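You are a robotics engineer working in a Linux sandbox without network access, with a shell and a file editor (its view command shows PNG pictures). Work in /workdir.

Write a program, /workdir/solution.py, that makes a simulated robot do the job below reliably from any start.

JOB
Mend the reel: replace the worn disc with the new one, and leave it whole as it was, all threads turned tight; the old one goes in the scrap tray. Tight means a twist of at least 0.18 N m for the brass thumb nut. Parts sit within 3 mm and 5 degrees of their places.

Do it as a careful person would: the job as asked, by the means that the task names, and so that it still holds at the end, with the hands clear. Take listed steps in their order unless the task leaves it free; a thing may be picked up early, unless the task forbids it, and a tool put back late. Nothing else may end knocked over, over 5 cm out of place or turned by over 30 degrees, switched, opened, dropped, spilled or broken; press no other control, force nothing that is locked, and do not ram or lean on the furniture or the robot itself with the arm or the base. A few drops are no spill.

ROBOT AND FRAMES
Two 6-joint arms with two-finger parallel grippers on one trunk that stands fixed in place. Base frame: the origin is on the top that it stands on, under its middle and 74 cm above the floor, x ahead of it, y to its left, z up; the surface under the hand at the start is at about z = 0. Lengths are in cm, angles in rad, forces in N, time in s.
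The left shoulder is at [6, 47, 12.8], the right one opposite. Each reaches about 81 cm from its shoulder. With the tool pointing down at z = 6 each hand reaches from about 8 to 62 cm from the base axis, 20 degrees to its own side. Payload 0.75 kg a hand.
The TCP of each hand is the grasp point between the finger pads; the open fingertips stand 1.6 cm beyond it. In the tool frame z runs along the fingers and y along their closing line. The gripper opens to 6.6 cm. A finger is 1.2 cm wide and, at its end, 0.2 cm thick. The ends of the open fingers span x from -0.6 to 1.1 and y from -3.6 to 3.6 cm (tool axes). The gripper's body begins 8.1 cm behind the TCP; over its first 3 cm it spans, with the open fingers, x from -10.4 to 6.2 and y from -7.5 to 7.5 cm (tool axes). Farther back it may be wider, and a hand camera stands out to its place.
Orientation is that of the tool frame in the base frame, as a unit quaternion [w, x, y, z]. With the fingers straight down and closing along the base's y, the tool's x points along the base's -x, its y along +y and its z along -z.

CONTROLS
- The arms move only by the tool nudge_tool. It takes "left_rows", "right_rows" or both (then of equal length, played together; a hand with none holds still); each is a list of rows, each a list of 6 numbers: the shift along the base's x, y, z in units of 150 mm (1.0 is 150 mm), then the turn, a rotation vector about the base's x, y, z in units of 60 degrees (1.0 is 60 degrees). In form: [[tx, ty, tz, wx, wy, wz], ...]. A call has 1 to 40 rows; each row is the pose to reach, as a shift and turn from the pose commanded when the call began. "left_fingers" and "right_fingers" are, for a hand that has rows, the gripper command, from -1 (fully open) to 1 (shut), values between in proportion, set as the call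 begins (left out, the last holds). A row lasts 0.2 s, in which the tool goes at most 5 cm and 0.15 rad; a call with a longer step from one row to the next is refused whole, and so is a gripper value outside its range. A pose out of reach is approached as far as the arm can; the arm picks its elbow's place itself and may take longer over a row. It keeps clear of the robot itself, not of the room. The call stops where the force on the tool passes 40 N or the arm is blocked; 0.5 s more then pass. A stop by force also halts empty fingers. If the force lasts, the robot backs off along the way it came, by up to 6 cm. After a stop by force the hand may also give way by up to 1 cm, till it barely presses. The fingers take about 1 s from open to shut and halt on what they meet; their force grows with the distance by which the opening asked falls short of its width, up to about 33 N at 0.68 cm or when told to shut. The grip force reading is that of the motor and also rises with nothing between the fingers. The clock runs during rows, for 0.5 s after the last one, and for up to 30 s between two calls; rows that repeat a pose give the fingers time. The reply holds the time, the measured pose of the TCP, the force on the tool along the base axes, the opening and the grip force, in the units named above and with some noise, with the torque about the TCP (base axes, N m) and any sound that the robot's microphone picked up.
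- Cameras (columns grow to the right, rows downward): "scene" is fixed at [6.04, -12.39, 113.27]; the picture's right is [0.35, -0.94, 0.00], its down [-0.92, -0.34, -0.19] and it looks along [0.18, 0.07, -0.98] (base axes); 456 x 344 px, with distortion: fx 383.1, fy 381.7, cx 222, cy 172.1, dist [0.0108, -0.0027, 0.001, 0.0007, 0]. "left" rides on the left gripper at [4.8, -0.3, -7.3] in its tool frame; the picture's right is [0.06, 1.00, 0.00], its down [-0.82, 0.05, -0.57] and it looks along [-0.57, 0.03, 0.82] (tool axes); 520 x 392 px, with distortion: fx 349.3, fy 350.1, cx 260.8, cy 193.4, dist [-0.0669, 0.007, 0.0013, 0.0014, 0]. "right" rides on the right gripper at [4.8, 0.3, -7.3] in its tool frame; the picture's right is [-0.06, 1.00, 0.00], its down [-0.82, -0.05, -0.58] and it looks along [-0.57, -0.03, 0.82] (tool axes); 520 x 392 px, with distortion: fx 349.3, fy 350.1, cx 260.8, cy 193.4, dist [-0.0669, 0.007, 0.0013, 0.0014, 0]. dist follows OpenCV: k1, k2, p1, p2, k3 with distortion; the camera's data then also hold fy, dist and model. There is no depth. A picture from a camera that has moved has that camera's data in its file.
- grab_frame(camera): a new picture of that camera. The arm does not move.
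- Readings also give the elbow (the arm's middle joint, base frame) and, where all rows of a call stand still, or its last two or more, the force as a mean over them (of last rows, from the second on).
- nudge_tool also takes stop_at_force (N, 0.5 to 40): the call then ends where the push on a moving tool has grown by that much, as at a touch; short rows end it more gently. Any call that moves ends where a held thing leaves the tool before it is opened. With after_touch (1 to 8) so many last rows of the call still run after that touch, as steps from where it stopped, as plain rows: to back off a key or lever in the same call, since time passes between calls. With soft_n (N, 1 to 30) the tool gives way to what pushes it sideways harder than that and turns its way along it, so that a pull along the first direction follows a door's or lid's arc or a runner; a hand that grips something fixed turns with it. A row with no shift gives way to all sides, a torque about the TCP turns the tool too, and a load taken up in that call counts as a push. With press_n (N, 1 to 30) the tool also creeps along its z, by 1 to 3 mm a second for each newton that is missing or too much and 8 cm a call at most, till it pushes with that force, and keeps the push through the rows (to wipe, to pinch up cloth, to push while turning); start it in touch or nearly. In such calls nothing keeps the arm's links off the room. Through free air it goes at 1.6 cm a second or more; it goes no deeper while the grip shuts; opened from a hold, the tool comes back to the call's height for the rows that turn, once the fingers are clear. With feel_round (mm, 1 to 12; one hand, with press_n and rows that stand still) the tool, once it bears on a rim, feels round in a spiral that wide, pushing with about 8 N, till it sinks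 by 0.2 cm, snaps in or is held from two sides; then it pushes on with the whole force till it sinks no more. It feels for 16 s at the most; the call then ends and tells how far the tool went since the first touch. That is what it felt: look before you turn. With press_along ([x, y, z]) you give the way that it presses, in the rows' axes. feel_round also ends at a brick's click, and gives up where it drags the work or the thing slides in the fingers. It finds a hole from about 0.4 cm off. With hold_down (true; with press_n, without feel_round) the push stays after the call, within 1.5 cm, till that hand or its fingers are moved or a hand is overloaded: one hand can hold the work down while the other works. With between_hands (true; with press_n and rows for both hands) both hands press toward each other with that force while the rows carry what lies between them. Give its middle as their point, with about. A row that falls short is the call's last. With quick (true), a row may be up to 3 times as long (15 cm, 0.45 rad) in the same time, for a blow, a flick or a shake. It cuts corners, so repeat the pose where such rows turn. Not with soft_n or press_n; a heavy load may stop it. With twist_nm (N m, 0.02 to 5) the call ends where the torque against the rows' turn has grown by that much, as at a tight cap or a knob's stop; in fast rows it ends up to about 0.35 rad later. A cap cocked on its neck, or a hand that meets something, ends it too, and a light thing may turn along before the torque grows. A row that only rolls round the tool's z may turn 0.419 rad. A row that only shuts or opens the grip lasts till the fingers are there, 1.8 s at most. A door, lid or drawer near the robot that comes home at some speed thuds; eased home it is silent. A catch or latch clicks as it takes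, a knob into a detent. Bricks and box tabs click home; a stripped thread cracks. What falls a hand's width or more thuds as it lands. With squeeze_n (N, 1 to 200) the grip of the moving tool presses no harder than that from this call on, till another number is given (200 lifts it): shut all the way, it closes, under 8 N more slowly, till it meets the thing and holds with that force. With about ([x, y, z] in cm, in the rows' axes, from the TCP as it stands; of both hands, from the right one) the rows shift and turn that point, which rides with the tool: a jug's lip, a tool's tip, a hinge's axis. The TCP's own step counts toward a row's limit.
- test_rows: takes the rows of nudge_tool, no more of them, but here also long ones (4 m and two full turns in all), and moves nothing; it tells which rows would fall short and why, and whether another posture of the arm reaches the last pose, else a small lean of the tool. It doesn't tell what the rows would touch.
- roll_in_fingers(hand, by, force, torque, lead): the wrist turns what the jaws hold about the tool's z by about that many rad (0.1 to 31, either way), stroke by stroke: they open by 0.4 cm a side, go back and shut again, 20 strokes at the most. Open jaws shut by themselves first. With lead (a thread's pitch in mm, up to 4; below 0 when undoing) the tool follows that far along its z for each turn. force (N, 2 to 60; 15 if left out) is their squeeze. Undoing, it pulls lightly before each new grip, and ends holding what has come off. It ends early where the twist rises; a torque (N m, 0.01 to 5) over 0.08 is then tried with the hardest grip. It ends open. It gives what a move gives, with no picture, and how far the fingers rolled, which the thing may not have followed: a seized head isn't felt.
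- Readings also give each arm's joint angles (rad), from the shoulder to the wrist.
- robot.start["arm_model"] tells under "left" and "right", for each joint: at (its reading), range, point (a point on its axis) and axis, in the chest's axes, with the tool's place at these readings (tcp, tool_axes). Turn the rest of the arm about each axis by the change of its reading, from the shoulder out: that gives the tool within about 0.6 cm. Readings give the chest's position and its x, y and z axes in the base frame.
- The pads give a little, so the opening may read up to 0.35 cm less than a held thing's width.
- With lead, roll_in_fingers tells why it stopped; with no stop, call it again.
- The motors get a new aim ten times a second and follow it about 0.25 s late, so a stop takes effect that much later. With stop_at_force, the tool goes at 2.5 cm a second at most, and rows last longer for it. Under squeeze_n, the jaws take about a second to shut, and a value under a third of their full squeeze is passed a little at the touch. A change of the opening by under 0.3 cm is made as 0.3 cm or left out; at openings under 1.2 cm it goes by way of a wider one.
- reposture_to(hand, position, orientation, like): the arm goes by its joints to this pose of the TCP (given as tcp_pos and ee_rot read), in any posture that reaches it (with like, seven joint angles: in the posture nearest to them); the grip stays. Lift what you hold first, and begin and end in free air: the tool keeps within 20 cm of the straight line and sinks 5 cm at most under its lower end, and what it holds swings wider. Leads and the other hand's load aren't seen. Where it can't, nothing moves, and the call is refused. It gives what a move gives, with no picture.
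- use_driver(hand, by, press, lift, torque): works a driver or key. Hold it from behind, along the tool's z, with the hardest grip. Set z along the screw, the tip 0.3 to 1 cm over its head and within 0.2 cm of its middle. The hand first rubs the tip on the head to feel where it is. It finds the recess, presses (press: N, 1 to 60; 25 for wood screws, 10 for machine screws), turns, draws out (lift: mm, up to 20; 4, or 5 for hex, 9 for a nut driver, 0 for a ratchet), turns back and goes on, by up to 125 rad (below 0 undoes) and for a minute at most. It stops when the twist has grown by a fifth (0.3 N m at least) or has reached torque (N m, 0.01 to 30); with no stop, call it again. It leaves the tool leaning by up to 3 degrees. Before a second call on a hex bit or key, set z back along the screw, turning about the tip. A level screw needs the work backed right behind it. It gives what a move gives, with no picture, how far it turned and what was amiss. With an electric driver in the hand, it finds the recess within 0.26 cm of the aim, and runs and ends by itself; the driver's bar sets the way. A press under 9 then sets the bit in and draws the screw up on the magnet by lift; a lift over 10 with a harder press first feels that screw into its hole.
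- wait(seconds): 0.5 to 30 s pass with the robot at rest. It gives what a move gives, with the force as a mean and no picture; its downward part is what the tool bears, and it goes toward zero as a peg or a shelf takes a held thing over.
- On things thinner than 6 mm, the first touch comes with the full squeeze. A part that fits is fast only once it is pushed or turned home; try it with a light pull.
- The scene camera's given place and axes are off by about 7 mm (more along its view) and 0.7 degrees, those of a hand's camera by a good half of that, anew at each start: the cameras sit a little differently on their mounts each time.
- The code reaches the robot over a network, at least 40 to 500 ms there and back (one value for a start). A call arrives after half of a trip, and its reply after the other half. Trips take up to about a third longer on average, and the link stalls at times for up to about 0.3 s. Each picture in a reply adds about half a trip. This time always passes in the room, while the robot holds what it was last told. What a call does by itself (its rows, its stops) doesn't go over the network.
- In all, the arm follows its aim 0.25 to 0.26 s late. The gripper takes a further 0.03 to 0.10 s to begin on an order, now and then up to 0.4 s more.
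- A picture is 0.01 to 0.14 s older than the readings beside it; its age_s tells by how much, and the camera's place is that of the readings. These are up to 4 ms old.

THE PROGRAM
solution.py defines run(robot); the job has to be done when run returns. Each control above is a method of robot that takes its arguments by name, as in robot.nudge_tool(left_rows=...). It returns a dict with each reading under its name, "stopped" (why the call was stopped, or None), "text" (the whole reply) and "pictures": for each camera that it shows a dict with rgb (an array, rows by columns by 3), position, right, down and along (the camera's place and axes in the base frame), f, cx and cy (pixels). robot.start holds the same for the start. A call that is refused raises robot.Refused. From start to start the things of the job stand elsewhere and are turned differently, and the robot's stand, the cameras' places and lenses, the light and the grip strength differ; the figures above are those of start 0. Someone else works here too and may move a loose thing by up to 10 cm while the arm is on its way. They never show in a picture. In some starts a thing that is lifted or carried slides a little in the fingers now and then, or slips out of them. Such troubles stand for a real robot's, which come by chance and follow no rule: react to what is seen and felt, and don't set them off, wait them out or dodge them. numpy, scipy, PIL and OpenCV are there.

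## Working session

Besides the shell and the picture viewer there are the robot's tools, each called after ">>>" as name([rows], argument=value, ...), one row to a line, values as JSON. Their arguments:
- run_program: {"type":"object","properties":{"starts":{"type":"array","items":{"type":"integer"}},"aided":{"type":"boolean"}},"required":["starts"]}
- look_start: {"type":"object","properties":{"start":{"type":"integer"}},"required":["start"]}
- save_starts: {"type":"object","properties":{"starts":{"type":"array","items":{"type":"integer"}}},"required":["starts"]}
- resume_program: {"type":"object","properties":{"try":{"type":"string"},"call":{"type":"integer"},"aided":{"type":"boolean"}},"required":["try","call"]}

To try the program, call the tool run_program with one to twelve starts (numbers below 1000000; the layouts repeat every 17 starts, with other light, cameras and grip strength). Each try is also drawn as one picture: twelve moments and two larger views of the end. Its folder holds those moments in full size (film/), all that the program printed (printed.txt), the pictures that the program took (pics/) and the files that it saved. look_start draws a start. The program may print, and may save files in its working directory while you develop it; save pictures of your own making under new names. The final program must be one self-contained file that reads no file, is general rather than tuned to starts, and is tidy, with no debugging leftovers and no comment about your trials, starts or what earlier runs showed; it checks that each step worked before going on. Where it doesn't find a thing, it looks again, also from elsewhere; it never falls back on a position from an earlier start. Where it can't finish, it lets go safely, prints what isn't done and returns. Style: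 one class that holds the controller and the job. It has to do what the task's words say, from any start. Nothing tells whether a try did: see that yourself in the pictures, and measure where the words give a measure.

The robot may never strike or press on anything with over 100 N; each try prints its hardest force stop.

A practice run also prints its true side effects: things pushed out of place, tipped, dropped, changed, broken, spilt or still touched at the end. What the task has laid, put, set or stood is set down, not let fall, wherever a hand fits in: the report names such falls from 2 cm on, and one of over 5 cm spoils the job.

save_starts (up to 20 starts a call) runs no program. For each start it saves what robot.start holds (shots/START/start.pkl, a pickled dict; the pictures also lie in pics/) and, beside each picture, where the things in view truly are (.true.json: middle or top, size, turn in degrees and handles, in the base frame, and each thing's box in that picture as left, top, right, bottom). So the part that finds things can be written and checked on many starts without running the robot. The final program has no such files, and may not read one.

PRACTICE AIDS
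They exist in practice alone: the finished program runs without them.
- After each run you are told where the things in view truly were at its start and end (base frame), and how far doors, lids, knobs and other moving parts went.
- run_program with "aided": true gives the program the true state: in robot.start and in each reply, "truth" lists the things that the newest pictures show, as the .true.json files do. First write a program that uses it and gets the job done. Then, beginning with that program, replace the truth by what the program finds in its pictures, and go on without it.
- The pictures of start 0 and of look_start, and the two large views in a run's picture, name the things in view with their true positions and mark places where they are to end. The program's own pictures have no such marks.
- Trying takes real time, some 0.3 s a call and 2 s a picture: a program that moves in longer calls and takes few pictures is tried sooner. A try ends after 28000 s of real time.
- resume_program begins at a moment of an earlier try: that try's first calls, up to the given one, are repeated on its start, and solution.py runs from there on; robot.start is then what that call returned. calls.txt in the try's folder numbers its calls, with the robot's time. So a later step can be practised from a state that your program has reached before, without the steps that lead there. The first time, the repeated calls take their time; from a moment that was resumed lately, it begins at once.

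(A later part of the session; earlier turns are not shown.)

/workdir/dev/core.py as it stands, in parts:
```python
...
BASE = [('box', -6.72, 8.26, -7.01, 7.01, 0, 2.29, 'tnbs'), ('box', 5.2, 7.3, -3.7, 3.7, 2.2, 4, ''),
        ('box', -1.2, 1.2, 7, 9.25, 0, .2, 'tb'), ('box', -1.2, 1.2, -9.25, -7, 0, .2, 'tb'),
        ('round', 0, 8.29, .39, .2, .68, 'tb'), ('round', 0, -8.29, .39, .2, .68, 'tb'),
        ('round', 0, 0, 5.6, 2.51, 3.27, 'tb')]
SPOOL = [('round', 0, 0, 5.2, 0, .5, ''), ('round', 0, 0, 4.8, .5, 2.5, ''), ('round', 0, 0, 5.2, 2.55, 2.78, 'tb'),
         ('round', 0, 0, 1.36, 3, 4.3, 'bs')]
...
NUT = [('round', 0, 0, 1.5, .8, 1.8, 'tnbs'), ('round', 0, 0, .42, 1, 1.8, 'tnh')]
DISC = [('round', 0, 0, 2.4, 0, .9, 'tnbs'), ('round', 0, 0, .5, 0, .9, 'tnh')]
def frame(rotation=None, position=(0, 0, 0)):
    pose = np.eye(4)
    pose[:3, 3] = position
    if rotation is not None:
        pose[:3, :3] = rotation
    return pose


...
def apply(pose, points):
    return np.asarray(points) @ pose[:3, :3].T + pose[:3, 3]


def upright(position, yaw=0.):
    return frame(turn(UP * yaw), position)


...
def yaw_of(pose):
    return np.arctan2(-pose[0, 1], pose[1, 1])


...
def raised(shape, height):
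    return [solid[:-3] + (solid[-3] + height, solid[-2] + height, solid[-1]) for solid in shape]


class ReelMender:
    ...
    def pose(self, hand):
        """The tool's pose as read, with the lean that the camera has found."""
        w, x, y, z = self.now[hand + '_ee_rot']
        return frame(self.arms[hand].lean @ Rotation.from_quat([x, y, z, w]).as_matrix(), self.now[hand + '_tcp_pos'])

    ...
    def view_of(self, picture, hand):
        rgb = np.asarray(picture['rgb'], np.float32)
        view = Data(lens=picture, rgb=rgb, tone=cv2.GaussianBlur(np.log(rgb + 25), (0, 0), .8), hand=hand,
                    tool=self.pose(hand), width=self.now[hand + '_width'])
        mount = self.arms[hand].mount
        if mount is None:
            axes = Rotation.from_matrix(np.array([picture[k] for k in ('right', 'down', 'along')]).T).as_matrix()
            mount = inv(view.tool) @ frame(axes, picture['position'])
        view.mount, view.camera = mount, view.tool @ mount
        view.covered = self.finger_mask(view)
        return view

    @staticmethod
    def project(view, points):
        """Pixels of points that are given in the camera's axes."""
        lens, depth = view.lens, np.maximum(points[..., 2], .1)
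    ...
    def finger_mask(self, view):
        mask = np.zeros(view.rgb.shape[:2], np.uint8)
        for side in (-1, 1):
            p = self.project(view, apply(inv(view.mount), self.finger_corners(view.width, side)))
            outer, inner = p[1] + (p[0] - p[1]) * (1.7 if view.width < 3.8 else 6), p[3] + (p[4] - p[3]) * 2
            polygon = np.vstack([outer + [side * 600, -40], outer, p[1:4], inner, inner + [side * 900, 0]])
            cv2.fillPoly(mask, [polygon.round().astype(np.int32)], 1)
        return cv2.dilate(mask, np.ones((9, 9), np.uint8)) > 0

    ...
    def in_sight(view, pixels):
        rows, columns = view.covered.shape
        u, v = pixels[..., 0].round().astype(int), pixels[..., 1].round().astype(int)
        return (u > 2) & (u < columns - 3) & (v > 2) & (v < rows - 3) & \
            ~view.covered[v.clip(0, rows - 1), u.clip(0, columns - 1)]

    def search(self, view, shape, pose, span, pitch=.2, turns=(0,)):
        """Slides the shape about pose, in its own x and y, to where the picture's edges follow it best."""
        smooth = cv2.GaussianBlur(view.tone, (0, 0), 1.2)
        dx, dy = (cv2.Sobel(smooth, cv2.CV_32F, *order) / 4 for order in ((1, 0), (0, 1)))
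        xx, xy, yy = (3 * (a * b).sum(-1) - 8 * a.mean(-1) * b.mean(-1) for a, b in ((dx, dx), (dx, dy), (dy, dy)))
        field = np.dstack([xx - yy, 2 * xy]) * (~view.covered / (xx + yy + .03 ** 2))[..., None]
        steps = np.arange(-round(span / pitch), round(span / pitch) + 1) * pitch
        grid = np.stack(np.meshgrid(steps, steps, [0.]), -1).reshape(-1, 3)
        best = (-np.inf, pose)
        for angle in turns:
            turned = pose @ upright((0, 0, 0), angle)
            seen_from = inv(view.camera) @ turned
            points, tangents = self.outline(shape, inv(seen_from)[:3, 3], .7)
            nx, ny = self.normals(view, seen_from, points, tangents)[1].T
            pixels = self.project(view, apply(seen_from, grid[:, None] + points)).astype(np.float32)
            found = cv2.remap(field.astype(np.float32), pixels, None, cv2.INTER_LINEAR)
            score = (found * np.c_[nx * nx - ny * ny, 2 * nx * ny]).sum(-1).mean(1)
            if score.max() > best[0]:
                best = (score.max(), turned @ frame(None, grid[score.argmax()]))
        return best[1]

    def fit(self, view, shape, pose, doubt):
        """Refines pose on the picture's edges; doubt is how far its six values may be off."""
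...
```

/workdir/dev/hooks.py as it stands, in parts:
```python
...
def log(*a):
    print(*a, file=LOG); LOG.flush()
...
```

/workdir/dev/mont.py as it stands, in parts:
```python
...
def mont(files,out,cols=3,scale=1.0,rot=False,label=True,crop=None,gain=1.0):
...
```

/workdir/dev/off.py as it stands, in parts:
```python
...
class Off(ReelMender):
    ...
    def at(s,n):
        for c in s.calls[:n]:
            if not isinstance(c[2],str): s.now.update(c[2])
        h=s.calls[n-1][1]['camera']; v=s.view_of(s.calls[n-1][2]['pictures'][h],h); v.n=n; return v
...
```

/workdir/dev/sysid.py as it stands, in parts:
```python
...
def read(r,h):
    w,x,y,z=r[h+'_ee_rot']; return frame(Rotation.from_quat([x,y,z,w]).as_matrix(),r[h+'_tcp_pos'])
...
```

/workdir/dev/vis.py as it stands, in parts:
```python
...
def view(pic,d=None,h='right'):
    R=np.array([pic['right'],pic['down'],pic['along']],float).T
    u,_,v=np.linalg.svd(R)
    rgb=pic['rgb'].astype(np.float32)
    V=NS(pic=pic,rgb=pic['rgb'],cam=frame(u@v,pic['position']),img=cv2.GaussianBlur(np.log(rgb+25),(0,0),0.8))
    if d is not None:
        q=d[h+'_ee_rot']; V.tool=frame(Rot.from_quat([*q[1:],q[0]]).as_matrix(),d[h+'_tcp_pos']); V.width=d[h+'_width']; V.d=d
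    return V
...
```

>>> run_program(starts=[0,1,3,4,6,7,9,10,11,12,13,16], aided=true)

```text
start 0: the program ran to its end; ended at 49 s after 35 calls; force stops 0; side effects: none; picture: runs/011_start0/film.png
truly, at the start (base frame, cm): new disc middle [19.9, 4.8, 2.7], turned -99.0 degrees; walnut spool middle [28.0, -17.0, 6.1], turned -90.0 degrees; brass thumb nut middle [28.0, -17.0, 8.9], turned -90.0 degrees; scrap top [19.7, 27.4, 0.4], turned -63.0 degrees; spares block middle [19.9, 4.8, 1.6], turned -99.0 degrees; scrap tray middle [19.7, 27.4, 1.4], turned -63.0 degrees; reel leaflet middle [63.9, -28.1, 13.3], turned -88.0 degrees
truly, at the end (base frame, cm): new disc middle [19.9, 4.8, 2.7], turned -99.0 degrees; walnut spool middle [28.0, -17.0, 6.1], turned -90.0 degrees; brass thumb nut middle [28.0, -17.0, 8.9], turned -90.0 degrees; scrap top [19.7, 27.4, 0.4], turned -63.0 degrees; scrap tray middle [19.7, 27.4, 1.4], turned -63.0 degrees; spares block middle [19.9, 4.8, 1.6], turned -99.0 degrees

start 1: the program ran to its end; ended at 54 s after 35 calls; force stops 0; side effects: none; picture: runs/011_start1/film.png
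truly, at the start (base frame, cm): new disc middle [10.8, 6.0, 2.7], turned -91.0 degrees; walnut spool middle [8.0, -22.0, 6.1], turned -90.0 degrees; brass thumb nut middle [8.0, -22.0, 8.9], turned -90.0 degrees; scrap top [3.6, 24.2, 0.4], turned -121.0 degrees; reel leaflet middle [41.8, -36.3, 13.3], turned -74.0 degrees; spool of line middle [51.5, 45.0, 3.0], turned 0.0 degrees; reel grease can middle [53.5, 55.0, 2.5], turned -14.0 degrees
truly, at the end (base frame, cm): new disc middle [10.8, 6.0, 2.7], turned -91.0 degrees; walnut spool middle [8.0, -22.0, 6.1], turned -90.0 degrees; brass thumb nut middle [8.0, -22.0, 8.9], turned -90.0 degrees; scrap top [3.6, 24.2, 0.4], turned -121.0 degrees; reel leaflet middle [41.8, -36.3, 13.3], turned -74.0 degrees; scrap tray middle [3.6, 24.2, 1.4], turned -121.0 degrees; spares block middle [10.8, 6.0, 1.6], turned -91.0 degrees

start 3: the program ran to its end; ended at 53 s after 35 calls; force stops 0; side effects: none; picture: runs/011_start3/film.png
truly, at the start (base frame, cm): new disc middle [19.2, 4.4, 2.7], turned -98.0 degrees; walnut spool middle [13.0, -22.0, 6.1], turned -90.0 degrees; brass thumb nut middle [13.0, -22.0, 8.9], turned -90.0 degrees; scrap top [2.7, 24.8, 0.4], turned -93.0 degrees; reel leaflet middle [36.6, -34.7, 13.3], turned -100.0 degrees; spool of line middle [56.5, 45.0, 3.0], turned 0.0 degrees; reel grease can middle [58.5, 55.0, 2.5], turned -14.0 degrees; spool of line middle [58.5, -67.0, 3.0], turned 14.0 degrees
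truly, at the end (base frame, cm): new disc middle [19.2, 4.4, 2.7], turned -98.0 degrees; walnut spool middle [13.0, -22.0, 6.1], turned -90.0 degrees; brass thumb nut middle [13.0, -22.0, 8.9], turned -90.0 degrees; scrap top [2.7, 24.8, 0.4], turned -93.0 degrees; reel leaflet middle [36.6, -34.7, 13.3], turned -100.0 degrees; scrap tray middle [2.7, 24.8, 1.4], turned -93.0 degrees; spares block middle [19.2, 4.4, 1.6], turned -98.0 degrees

start 4: the program ran to its end; ended at 51 s after 36 calls; force stops 0; side effects: none; picture: runs/011_start4/film.png
truly, at the start (base frame, cm): new disc middle [12.8, -1.2, 2.7], turned -60.0 degrees; walnut spool middle [13.0, -27.0, 6.1], turned -90.0 degrees; brass thumb nut middle [13.0, -27.0, 8.9], turned -90.0 degrees; reel leaflet middle [34.5, -49.0, 13.3], turned -89.0 degrees; spool of line middle [56.5, 40.0, 3.0], turned 0.0 degrees; reel grease can middle [58.5, 50.0, 2.5], turned -14.0 degrees; spool of line middle [58.5, -72.0, 3.0], turned 14.0 degrees
truly, at the end (base frame, cm): new disc middle [12.8, -1.2, 2.7], turned -60.0 degrees; walnut spool middle [13.0, -27.0, 6.1], turned -90.0 degrees; brass thumb nut middle [13.0, -27.0, 8.9], turned -90.0 degrees; scrap top [1.5, 18.1, 0.4], turned -116.0 degrees; reel leaflet middle [34.5, -49.0, 13.3], turned -89.0 degrees; scrap tray middle [1.5, 18.1, 1.4], turned -116.0 degrees; spares block middle [12.8, -1.2, 1.6], turned -60.0 degrees

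start 6: the program ran to its end; ended at 52 s after 35 calls; force stops 0; side effects: none; picture: runs/011_start6/film.png
truly, at the start (base frame, cm): new disc middle [36.2, -4.7, 2.7], turned -91.0 degrees; walnut spool middle [28.0, -27.0, 6.1], turned -90.0 degrees; brass thumb nut middle [28.0, -27.0, 8.9], turned -90.0 degrees; scrap top [21.7, 21.6, 0.4], turned -117.0 degrees; reel leaflet middle [51.6, -40.6, 13.3], turned -87.0 degrees; scrap tray middle [21.7, 21.6, 1.4], turned -117.0 degrees; spares block middle [36.2, -4.7, 1.6], turned -91.0 degrees
truly, at the end (base frame, cm): new disc middle [36.2, -4.7, 2.7], turned -91.0 degrees; walnut spool middle [28.0, -27.0, 6.1], turned -90.0 degrees; brass thumb nut middle [28.0, -27.0, 8.9], turned -90.0 degrees; scrap top [21.7, 21.6, 0.4], turned -117.0 degrees; scrap tray middle [21.7, 21.6, 1.4], turned -117.0 degrees; reel leaflet middle [51.6, -40.6, 13.3], turned -87.0 degrees; spares block middle [36.2, -4.7, 1.6], turned -91.0 degrees

start 7: the program ran to its end; ended at 43 s after 34 calls; force stops 0; side effects: none; picture: runs/011_start7/film.png
truly, at the start (base frame, cm): new disc middle [12.0, -10.9, 2.7], turned -123.0 degrees; walnut spool middle [23.0, -32.0, 6.1], turned -90.0 degrees; brass thumb nut middle [23.0, -32.0, 8.9], turned -90.0 degrees; scrap top [28.1, -15.2, 0.4], turned -115.0 degrees; reel leaflet middle [51.6, -39.2, 13.3], turned -78.0 degrees; scrap tray middle [28.1, -15.2, 1.4], turned -115.0 degrees; spares block middle [12.0, -10.9, 1.6], turned -123.0 degrees
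truly, at the end (base frame, cm): new disc middle [12.0, -10.9, 2.7], turned -123.0 degrees; walnut spool middle [23.0, -32.0, 6.1], turned -90.0 degrees; brass thumb nut middle [23.0, -32.0, 8.9], turned -90.0 degrees; scrap top [28.1, -15.2, 0.4], turned -115.0 degrees; scrap tray middle [28.1, -15.2, 1.4], turned -115.0 degrees; spares block middle [12.0, -10.9, 1.6], turned -123.0 degrees; reel leaflet middle [51.6, -39.2, 13.3], turned -78.0 degrees

start 9: the program ran to its end; ended at 59 s after 34 calls; force stops 0; side effects: none; picture: runs/011_start9/film.png
truly, at the start (base frame, cm): new disc middle [10.8, 1.8, 2.7], turned -78.0 degrees; walnut spool middle [13.0, -27.0, 6.1], turned -90.0 degrees; brass thumb nut middle [13.0, -27.0, 8.9], turned -90.0 degrees; scrap top [23.4, 16.7, 0.4], turned -126.0 degrees; reel leaflet middle [46.5, -38.5, 13.3], turned -80.0 degrees; spool of line middle [56.5, 40.0, 3.0], turned 0.0 degrees; reel grease can middle [58.5, 50.0, 2.5], turned -14.0 degrees; scrap tray middle [23.4, 16.7, 1.4], turned -126.0 degrees
truly, at the end (base frame, cm): new disc middle [10.8, 1.8, 2.7], turned -78.0 degrees; walnut spool middle [13.0, -27.0, 6.1], turned -90.0 degrees; brass thumb nut middle [13.0, -27.0, 8.9], turned -90.0 degrees; scrap top [23.4, 16.7, 0.4], turned -126.0 degrees; scrap tray middle [23.4, 16.7, 1.4], turned -126.0 degrees; reel leaflet middle [46.5, -38.5, 13.3], turned -80.0 degrees; spares block middle [10.8, 1.8, 1.6], turned -78.0 degrees

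start 10: the program ran to its end; ended at 62 s after 45 calls; force stops 0; side effects: none; picture: runs/011_start10/film.png
truly, at the start (base frame, cm): new disc middle [29.2, 0.5, 2.7], turned -107.0 degrees; walnut spool middle [23.0, -22.0, 6.1], turned -90.0 degrees; brass thumb nut middle [23.0, -22.0, 8.9], turned -90.0 degrees; scrap top [9.6, 21.2, 0.4], turned -92.0 degrees; spares block middle [29.2, 0.5, 1.6], turned -107.0 degrees; reel leaflet middle [52.5, -37.9, 13.3], turned -74.0 degrees; scrap tray middle [9.6, 21.2, 1.4], turned -92.0 degrees
truly, at the end (base frame, cm): new disc middle [29.2, 0.5, 2.7], turned -107.0 degrees; walnut spool middle [23.0, -22.0, 6.1], turned -90.0 degrees; brass thumb nut middle [23.0, -22.0, 8.9], turned -90.0 degrees; scrap top [9.6, 21.2, 0.4], turned -92.0 degrees; scrap tray middle [9.6, 21.2, 1.4], turned -92.0 degrees; reel leaflet middle [52.5, -37.9, 13.3], turned -74.0 degrees; spares block middle [29.2, 0.5, 1.6], turned -107.0 degrees

start 11: the program ran to its end; ended at 47 s after 35 calls; force stops 0; side effects: none; picture: runs/011_start11/film.png
truly, at the start (base frame, cm): new disc middle [14.7, -14.4, 2.7], turned -124.0 degrees; walnut spool middle [28.0, -37.0, 6.1], turned -90.0 degrees; brass thumb nut middle [28.0, -37.0, 8.9], turned -90.0 degrees; scrap top [26.6, 11.8, 0.4], turned -82.0 degrees; reel leaflet middle [59.1, -35.2, 13.3], turned -100.0 degrees; spares block middle [14.7, -14.4, 1.6], turned -124.0 degrees; reel grease can middle [73.5, 40.0, 2.5], turned -14.0 degrees; spool of line middle [71.5, 30.0, 3.0], turned 0.0 degrees
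truly, at the end (base frame, cm): new disc middle [14.7, -14.4, 2.7], turned -124.0 degrees; walnut spool middle [28.0, -37.0, 6.1], turned -90.0 degrees; brass thumb nut middle [28.0, -37.0, 8.9], turned -90.0 degrees; scrap top [26.6, 11.8, 0.4], turned -82.0 degrees; spares block middle [14.7, -14.4, 1.6], turned -124.0 degrees; scrap tray middle [26.6, 11.8, 1.4], turned -82.0 degrees

start 12: the program ran to its end; ended at 64 s after 41 calls; force stops 0; side effects: none; picture: runs/011_start12/film.png
truly, at the start (base frame, cm): new disc middle [28.9, 9.5, 2.7], turned -94.0 degrees; walnut spool middle [28.0, -27.0, 6.1], turned -90.0 degrees; brass thumb nut middle [28.0, -27.0, 8.9], turned -90.0 degrees; scrap top [32.0, 22.2, 0.4], turned -112.0 degrees; spares block middle [28.9, 9.5, 1.6], turned -94.0 degrees; scrap tray middle [32.0, 22.2, 1.4], turned -112.0 degrees; reel leaflet middle [63.4, -32.4, 13.3], turned -93.0 degrees
truly, at the end (base frame, cm): new disc middle [28.9, 9.5, 2.7], turned -94.0 degrees; walnut spool middle [28.0, -27.0, 6.1], turned -90.0 degrees; brass thumb nut middle [28.0, -27.0, 8.9], turned -90.0 degrees; scrap top [32.0, 22.2, 0.4], turned -112.0 degrees; scrap tray middle [32.0, 22.2, 1.4], turned -112.0 degrees; spares block middle [28.9, 9.5, 1.6], turned -94.0 degrees

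start 13: the program ran to its end; ended at 51 s after 33 calls; force stops 0; side effects: none; picture: runs/011_start13/film.png
truly, at the start (base frame, cm): new disc middle [15.3, -5.2, 2.7], turned -125.0 degrees; walnut spool middle [28.0, -27.0, 6.1], turned -90.0 degrees; brass thumb nut middle [28.0, -27.0, 8.9], turned -90.0 degrees; scrap top [30.3, -8.6, 0.4], turned -48.0 degrees; reel leaflet middle [62.0, -37.1, 13.3], turned -110.0 degrees
truly, at the end (base frame, cm): new disc middle [15.3, -5.2, 2.7], turned -125.0 degrees; walnut spool middle [28.0, -27.0, 6.1], turned -90.0 degrees; brass thumb nut middle [28.0, -27.0, 8.9], turned -90.0 degrees; scrap top [30.3, -8.6, 0.4], turned -48.0 degrees; scrap tray middle [30.3, -8.6, 1.4], turned -48.0 degrees; spares block middle [15.3, -5.2, 1.6], turned -125.0 degrees

start 16: the program ran to its end; ended at 53 s after 35 calls; force stops 0; side effects: none; picture: runs/011_start16/film.png
truly, at the start (base frame, cm): new disc middle [15.7, 0.5, 2.7], turned -55.0 degrees; walnut spool middle [13.0, -22.0, 6.1], turned -90.0 degrees; brass thumb nut middle [13.0, -22.0, 8.9], turned -90.0 degrees; reel leaflet middle [33.5, -36.9, 13.3], turned -98.0 degrees; spool of line middle [56.5, 45.0, 3.0], turned 0.0 degrees; reel grease can middle [58.5, 55.0, 2.5], turned -14.0 degrees
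truly, at the end (base frame, cm): new disc middle [15.7, 0.5, 2.7], turned -55.0 degrees; walnut spool middle [13.0, -22.0, 6.1], turned -90.0 degrees; brass thumb nut middle [13.0, -22.0, 8.9], turned -90.0 degrees; scrap top [-0.2, 23.0, 0.4], turned -111.0 degrees; reel leaflet middle [33.5, -36.9, 13.3], turned -98.0 degrees; scrap tray middle [-0.2, 23.0, 1.4], turned -111.0 degrees; spares block middle [15.7, 0.5, 1.6], turned -55.0 degrees
```

```bash
cd /workdir && grep -h -v -e survey -e 'scrap\|spares' runs/011_start*/log.txt | grep -v 'go.*True' | sort | uniq -c | sed 's/  */ /g' | cut -c1-200; F=""; for s in 1 12 16; do F="$F $(ls runs/011_start$s/pics/*.png | grep -v 000_ | sed -n '3p;6,12p')"; done; python dev/mont.py $F -o viz/a.png -c 4 -s .72 -r
```

```text
 1 #43 go right [25.2 0.5 28. ] False calls 6 miss [-0.29 0.17 3.22 0.57 -0.34 0. ]
 1 #6 go left [28.76 2.12 33. ] False calls 6 miss [ 0.09 -0.16 6.91 -1.15 -0.57 0.46]
 1 #6 go left [34.82 5.56 33. ] False calls 6 miss [ 0.08 -0.15 7.05 -1.03 -0.8 0.46]
 24 cal True
```

View /workdir/viz/a.png

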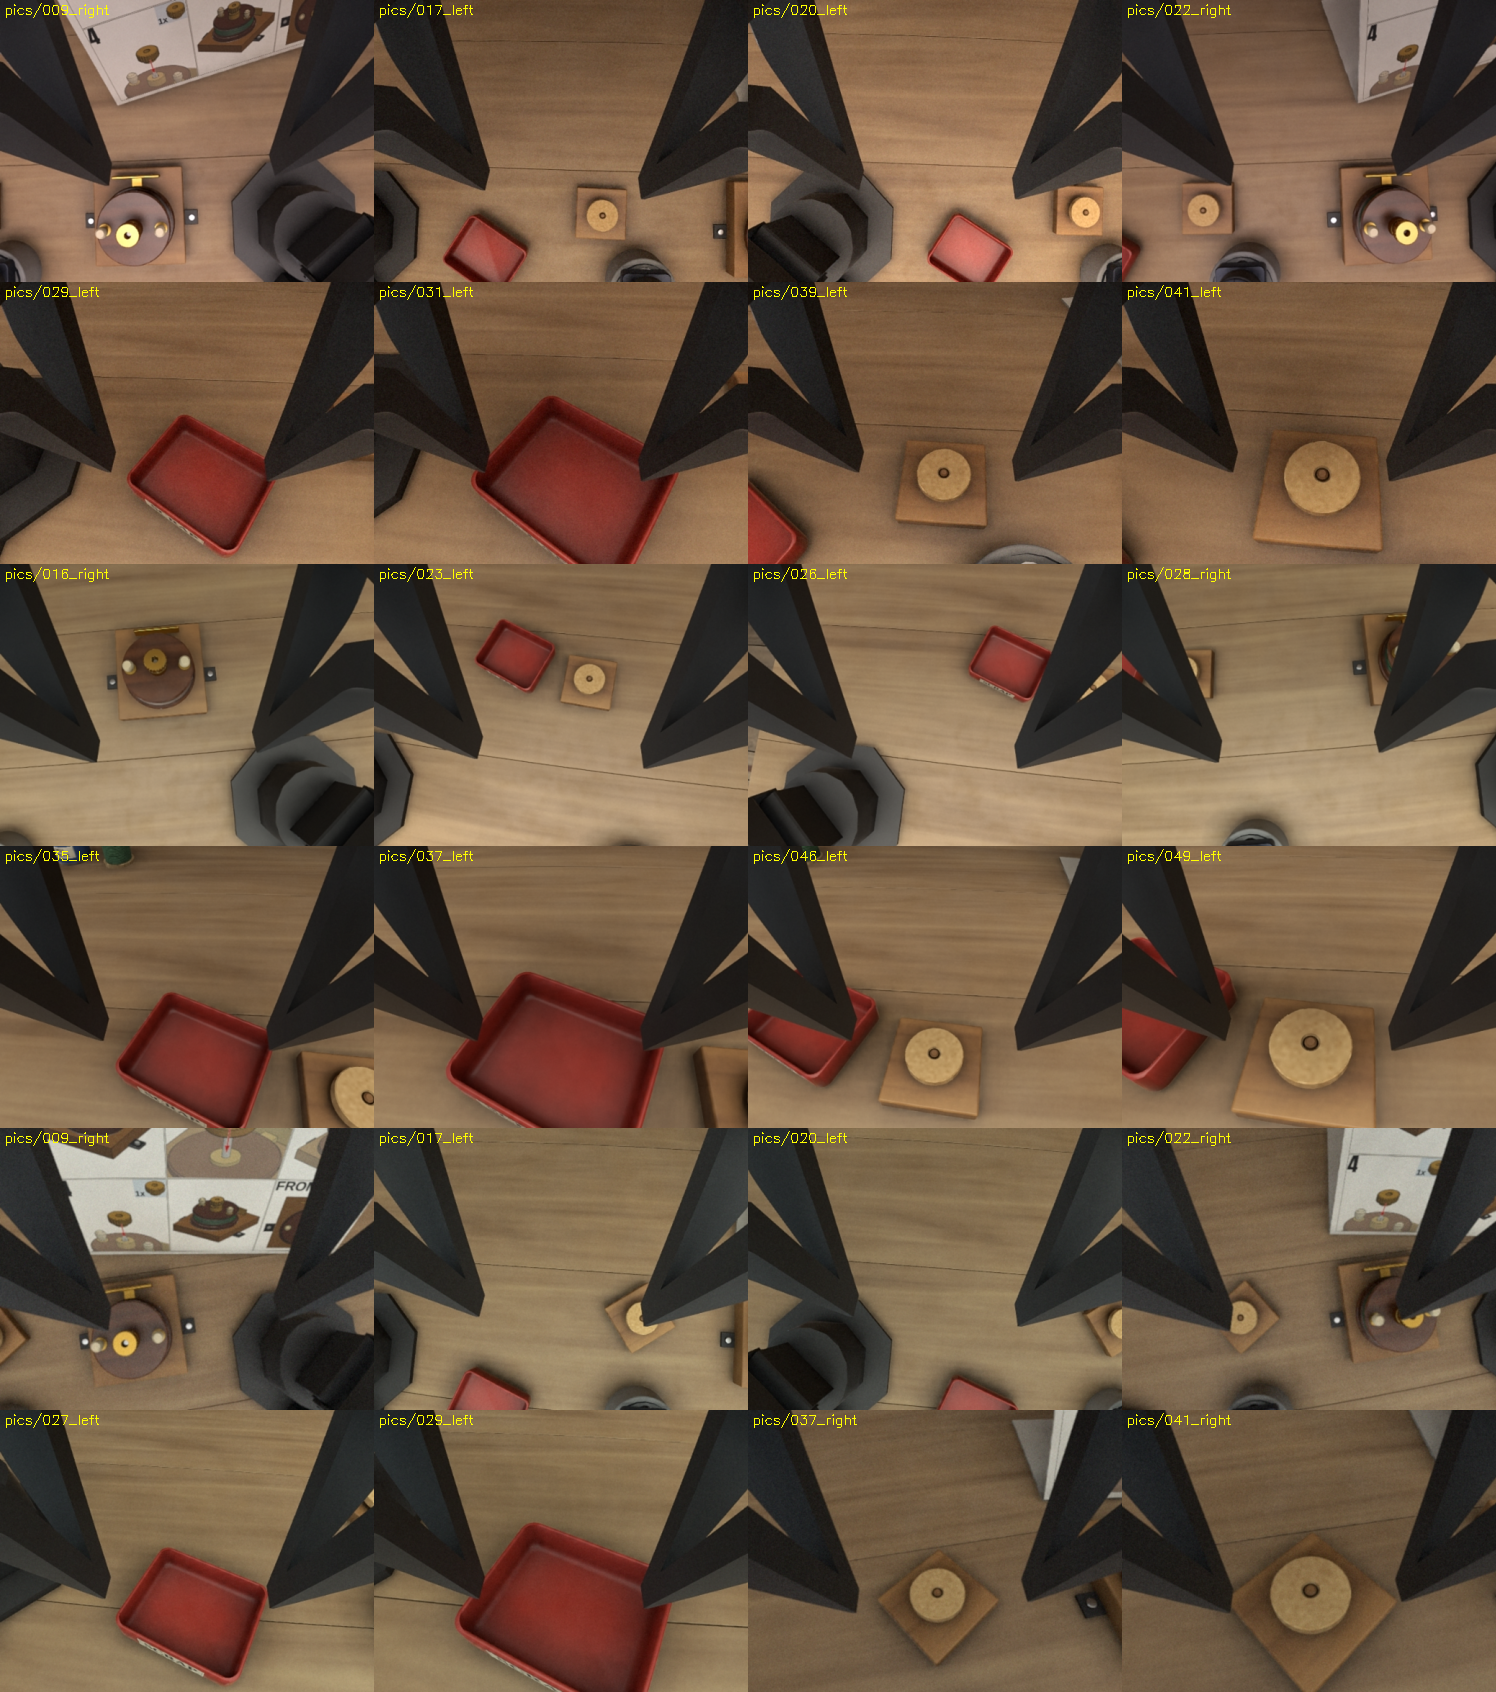

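```bash
cd /workdir && python - <<'E'
s=open('dev/core.py').read()
old=s[s.index("        smooth = cv2.GaussianBlur(view.tone, (0, 0), 1.2)"):s.index("        steps = np.arange(-round(span / pitch)")]
s=s.replace(old,"")
s=s.replace("""        view.covered = self.finger_mask(view)
""","""        view.covered = self.finger_mask(view)
        smooth = cv2.GaussianBlur(view.tone, (0, 0), 1.2)
        dx, dy = (cv2.Sobel(smooth, cv2.CV_32F, *order) / 4 for order in ((1, 0), (0, 1)))
        xx, xy, yy = (3 * (a * b).sum(-1) - 8 * a.mean(-1) * b.mean(-1) for a, b in ((dx, dx), (dx, dy), (dy, dy)))
        view.grain = np.float32(np.dstack([xx - yy, 2 * xy]) * (~view.covered / (xx + yy + .03 ** 2))[..., None])
""")
s=s.replace("cv2.remap(field.astype(np.float32), pixels","cv2.remap(view.grain, pixels")
s=s.replace("        best = (-np.inf, pose)\n","        best = Data(pose=pose, score=-np.inf)\n")
s=s.replace("""            if score.max() > best[0]:
                best = (score.max(), turned @ frame(None, grid[score.argmax()]))
        return best[1]""","""            if score.max() > best.score:
                best = Data(pose=turned @ frame(None, grid[score.argmax()]), score=score.max())
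        return best""")
open('dev/core.py','w').write(s)
E
cat > dev/t.py <<'E'
from off import *
import glob,re,time
SHAPES={'new disc':raised(DISC,2.2),'walnut spool':BASE[-1:]+raised(SPOOL,3.6)+raised(NUT,8),'nut':NUT}
for run in sorted(glob.glob('runs/011_*')):
    m=Off(run); ns=[int(l.split()[2]) for l in open(run+'/log.txt') if l.startswith('survey')]
    V=[m.at(n) for n in ns]; T={}
    for c in [m.st]+[c[2] for c in m.calls]:
        for t in c.get('truth',[]): T[t['name']]=t
    for name,shape in SHAPES.items():
        t0=time.time(); C=[]
        for k,v in enumerate(V):
            hits=[]
            for x in range(0,50,12):
                for y in range(-48,49,12):
                    p=m.project(v,apply(inv(v.camera),[x,y,2]))
                    if -40<p[0]<560 and -40<p[1]<430: hits.append(m.search(v,shape,upright((x,y,0)),6,.25))
            for h in sorted(hits,key=lambda h:-h.score)[:3]:
                r=m.fit(v,shape,h.pose,[1,1,1,.03,.03,.01]); d=norm(r.pose[:2,3]-T[name]['centre'][:2]) if name in T else 99
                C.append((h.score,r.match,r.seen,d,r.pose[2,3],k,*r.pose[:2,3]))
        C.sort(reverse=True); good=[c for c in C if c[3]<5]; bad=[c for c in C if c[3]>=5]
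        print(run[-7:],name[:3],'good',np.array(good[0][:6]) if good else None,len(good),'bad',np.array(bad[0])[[0,1,2,4,6,7]],'%.1fs'%(time.time()-t0))
E
python dev/t.py | sed 's/  */ /g; s/\[ /[/g'
```

```text
_start0 new good [0.91 0.98 1. 1.39 -1.14 1. ] 1 bad [0.5 0.59 1. -1.58 29.44 -17.24] 1.1s
_start0 wal good [0.76 0.86 1. 1.9 -0.17 3. ] 4 bad [0.35 0.4 1. -1.07 21.61 28.13] 3.0s
_start0 nut good None 0 bad [0.67 0.53 1. 0.95 29.09 -17.55] 1.1s
_start1 new good [0.87 0.99 1. 1.03 -1.55 1. ] 5 bad [0.56 0.37 1. -0.83 8.1 -25.97] 1.2s
_start1 wal good [0.72 0.89 1. 1.09 -0.82 3. ] 3 bad [0.38 0.53 1. 0.01 13.04 6.56] 2.9s
_start1 nut good None 0 bad [0.87 0.5 1. 1.39 7.1 -24.35] 1.2s
start10 new good [0.92 0.89 1. 1.28 -0.46 1. ] 3 bad [0.5 0.39 1. 0.3 23.6 -22.66] 1.3s
start10 wal good [0.72 0.95 0.92 3. -0.71 3. ] 3 bad [0.31 0.35 1. -0.28 8.58 19.47] 3.0s
start10 nut good None 0 bad [0.77 0.53 1. 1.14 22.3 -22.19] 1.0s
start11 new good [0.9 1. 1. 2.09 -1.33 3. ] 3 bad [0.6 0.63 1. -0.21 31.98 -39.62] 1.0s
start11 wal good [0.71 0.93 1. 2.49 0.15 0. ] 2 bad [0.35 0.44 1. 0.19 16.87 -13.77] 2.6s
start11 nut good None 0 bad [0.66 0.7 1. 0.55 32.04 -40.42] 1.1s
start12 new good [0.93 0.92 1. 2.5 -0.34 1. ] 2 bad [0.61 0.44 1. -1.48 30.07 -26.81] 1.2s
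start12 wal good [0.79 0.93 1. 1.12 -0.11 0. ] 2 bad [0.29 0.39 1. -1.64 30.22 18.99] 3.0s
start12 nut good None 0 bad [0.77 0.33 1. 0.66 30.09 -27.14] 1.2s
start13 new good [0.95 1. 1. 1.35 -0.16 3. ] 2 bad [0.58 0.6 1. -1.23 30.57 -24.36] 1.2s
start13 wal good [0.74 0.82 1. 1.64 0.16 0. ] 2 bad [0.32 0.47 1. -0.53 29.48 -6.37] 2.9s
start13 nut good None 0 bad [0.66 0.58 1. -0.75 27.95 -17.16] 1.0s
start16 new good [0.75 0.97 0.81 0.47 -0.5 3. ] 3 bad [0.57 0.62 0.96 -0.99 11.92 -20.77] 1.1s
start16 wal good [0.76 0.85 0.93 0.83 -0.1 0. ] 2 bad [0.3 0.37 1. -0.1 28.29 -33.87] 2.6s
start16 nut good None 0 bad [0.78 0.46 1. 0.63 11.68 -21.36] 1.1s
_start3 new good [0.94 1. 1. 1.55 -0.04 1. ] 2 bad [0.55 0.64 0.98 -0.06 11.34 -20.99] 1.1s
_start3 wal good [0.77 0.87 0.96 0.55 -0.3 0. ] 2 bad [0.32 0.36 0.93 -0.73 32.19 -21.58] 2.8s
_start3 nut good None 0 bad [0.73 0.62 1. -1.14 12.34 -30.91] 1.1s
_start4 new good [0.96 0.91 1. 1.38 0.16 3. ] 3 bad [0.58 0.42 1. -0.51 11.11 -24.9 ] 1.2s
_start4 wal good [0.84 0.88 1. 1.55 -0.29 0. ] 2 bad [0.27 0.48 0.98 0.21 12.79 -2.27] 3.0s
_start4 nut good None 0 bad [0.83 0.41 1. 0.71 11.03 -31.43] 1.1s
_start6 new good [0.95 0.84 1. 0.95 -0.33 3. ] 2 bad [0.65 0.5 1. -1.17 29.63 -25.02] 1.2s
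_start6 wal good [0.79 0.8 1. 1.25 0.04 0. ] 2 bad [0.34 0.52 1. -1.27 21.87 24.86] 3.1s
_start6 nut good None 0 bad [0.74 0.59 1. 1.25 29.37 -25.54] 1.2s
_start7 new good [0.89 0.82 1. 2.73 1.29 1. ] 3 bad [0.55 0.48 1. -1.24 26.3 -30.73] 1.2s
_start7 wal good [0.77 0.93 1. 2.31 -0.17 0. ] 2 bad [0.29 0.52 1. -0.71 28.85 -12.35] 2.8s
_start7 nut good None 0 bad [0.83 0.55 1. 1.24 25.48 -31.04] 1.2s
_start9 new good [0.91 0.91 1. 0.47 -0.29 3. ] 3 bad [0.53 0.42 1. -1.44 12.08 -25.46] 1.2s
_start9 wal good [0.85 0.92 1. 0.51 -0.82 0. ] 2 bad [0.33 0.42 1. -0.49 25.57 16.37] 2.8s
_start9 nut good None 0 bad [0.78 0.33 1. 1.11 11.38 -31.08] 1.2s
```

```bash
cd /workdir && cat > dev/t.py <<'E'
from off import *
import glob,re,time
G=np.stack(np.meshgrid(np.arange(-10,56.),np.arange(-55,56.),[0.],indexing='ij'),-1)[:,:,0]
TRAY=[('box',-4.5,4.5,-5.5,5.5,0,2.8,'tnb')]
ims=[]
for run in sorted(glob.glob('runs/011_*')):
    m=Off(run); ns=[int(l.split()[2]) for l in open(run+'/log.txt') if l.startswith('survey')]
    V=[m.at(n) for n in ns]; T={}
    for c in [m.st]+[c[2] for c in m.calls]:
        for t in c.get('truth',[]): T[t['name']]=t
    free=np.zeros(G.shape[:2],bool); pic=np.zeros(G.shape,np.uint8); best=(0,)
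    for v in V:
        px=m.project(v,apply(inv(v.camera),G)); ok=m.in_sight(v,px)
        tone=cv2.remap(cv2.GaussianBlur(v.tone,(0,0),3),px.astype(np.float32),None,cv2.INTER_LINEAR)
        ref=np.median(tone[ok],0); d=tone-ref
        f=ok&(abs(d[...,0]-d[...,2])<.17)&(abs(d[...,0]-2*d[...,1]+d[...,2])<.12)&(abs(d.mean(-1)+.1)<.5)
        free|=f; pic[ok]=np.clip(np.exp(tone[ok]-ref)*[150,120,90],0,255)[:,::-1]
        px=m.project(v,apply(inv(v.camera),G+[0,0,1.5])); ok=m.in_sight(v,px); d=cv2.remap(v.tone,px.astype(np.float32),None,cv2.INTER_LINEAR)-ref
        n,lab,st,c=cv2.connectedComponentsWithStats(np.uint8(ok&(d@[1,-2,1]>.3)&(d.mean(-1)>-.7)))
        a=sorted(st[1:,4])[::-1]
        if n>1 and a[0]>best[0]: k=st[1:,4].argmax()+1; best=(a[0],G[lab==k].mean(0),a[:3])
        if n>1 and norm(G[lab==st[1:,4].argmax()+1].mean(0)[:2]-T['scrap tray']['centre'][:2])>6: print('   false',a[:2])
    print(run[-7:],best,T['scrap tray']['centre'])
    o=pic.copy(); o[~free]=(255,0,255)
    ims.append(cv2.resize(np.vstack([pic[::-1,::-1],o[::-1,::-1]]),None,fx=3,fy=3,interpolation=0))
    for l in open(run+'/log.txt'):
        if l.startswith('scrap'):
            v=m.at(int(l.split()[-1])); s=m.search(v,TRAY,upright(np.array(T['scrap tray']['centre'])*[1,1,0]),4,.3,np.radians(np.arange(-90,90,6)))
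            r=m.fit(v,TRAY,s.pose,[2,2,2,.05,.05,.1]); print('    tray %.2f %.2f %.2f'%(s.score,r.match,r.seen),r.pose[:3,3],np.degrees(r.pose[:2,2]),'%.0f'%(np.degrees(yaw_of(r.pose))-90-T['scrap tray']['yaw']))
mont(ims,'viz/a.png',4)
E
python dev/t.py | sed 's/  */ /g; s/\[ /[/g; s/np.int32//g'
```

```text
_start0 ((94), array([21.37, 27.63, 0. ]), [(94)]) [19.7, 27.4, 1.4]
 tray 0.83 0.68 1.00 [20.92 26.7 -0.47] [-4.31 3.73] -3
 tray 0.63 0.62 0.75 [20.15 26.88 -0.29] [-2.05 0.17] 2
 false [(5)]
_start1 ((80), array([5.08, 23.06, 0. ]), [(80), (1), (1)]) [3.6, 24.2, 1.4]
 tray 0.72 0.75 0.92 [4. 23.18 -0.34] [0.74 -2.02] 1
 tray 0.55 0.89 0.73 [3.87 23.39 -0.41] [0.81 -0.73] -1
start10 ((92), array([10.67, 20.4 , 0. ]), [(92)]) [9.6, 21.2, 1.4]
 tray 0.83 0.84 1.00 [8.78 21.07 -0.37] [0.95 0.62] 6
 tray 0.58 0.85 0.86 [9.05 20.99 -0.34] [0.88 0.83] 7
 false [(2), (1)]
start11 ((96), array([27.67, 12.53, 0. ]), [(96)]) [26.6, 11.8, 1.4]
 tray 0.86 0.83 1.00 [27.42 12.27 -0.2 ] [1.18 -0.99] -1
 tray 0.72 0.66 0.88 [27.25 12.18 -0.28] [0.2 -0.81] -1
start12 ((88), array([30.03, 19.19, 0. ]), [(88), (2)]) [32.0, 22.2, 1.4]
 tray 0.67 0.80 0.82 [30.76 21.66 -0.23] [1.09 2.85] -2
 tray 0.47 0.83 0.61 [31.3 21.91 -0.24] [-0.43 3.03] -1
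start13 ((98), array([30.58, -6.86, 0. ]), [(98)]) [30.3, -8.6, 1.4]
 tray 0.83 0.89 0.95 [30.31 -7.82 -0.28] [-0.66 2.62] 3
 tray 0.67 0.85 0.70 [30.23 -8.04 -0.14] [0.1 1.64] 2
 false [(1)]
start16 ((46), array([2.46, 23.46, 0. ]), [(46)]) [-0.2, 23.0, 1.4]
 tray 0.80 0.66 0.98 [0.06 22.7 -0.51] [-3.26 -0.46] -3
 tray 0.59 0.82 0.67 [-0.26 22.64 -0.08] [-1.49 0.87] -2
 false [(2), (1)]
_start3 ((79), array([3.92, 23.46, 0. ]), [(79)]) [2.7, 24.8, 1.4]
 tray 0.76 0.65 0.95 [2.08 23.81 -0.31] [-2. -1.2] 1
 tray 0.58 0.89 0.64 [2.09 24.01 -0. ] [1.51 1.48] -1
_start4 ((56), array([3.96, 18.3 , 0. ]), [(56)]) [1.5, 18.1, 1.4]
 tray 0.87 0.83 0.99 [2.02 18.66 -0.27] [1.06 0.07] 3
 tray 0.63 0.83 0.68 [1.76 18.31 -0.16] [-3.42 1.21] 3
 false [(1)]
_start6 ((93), array([23.37, 24.47, 0. ]), [(93), (1)]) [21.7, 21.6, 1.4]
 tray 0.88 0.75 1.00 [23.6 22.35 -0.42] [-2.87 -2.91] -2
 tray 0.66 0.93 0.71 [22.92 22.32 -0.26] [-4.64 -0.84] -3
_start7 ((87), array([29.22, -12.2 , 0. ]), [(87)]) [28.1, -15.2, 1.4]
 tray 0.76 0.64 0.93 [28.93 -13.83 -0.21] [-0.06 0. ] 6
 tray 0.65 0.88 0.80 [28.53 -14.31 -0.22] [-1.37 -0.64] 6
 false [(1)]
_start9 ((95), array([25.76, 17.56, 0. ]), [(95), (1)]) [23.4, 16.7, 1.4]
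 tray 0.88 0.91 0.97 [25.46 16.27 -0.34] [-4.12 -0.29] 1
 tray 0.74 0.85 0.76 [24.53 16.29 -0.11] [-0.08 -1.33] 0
```

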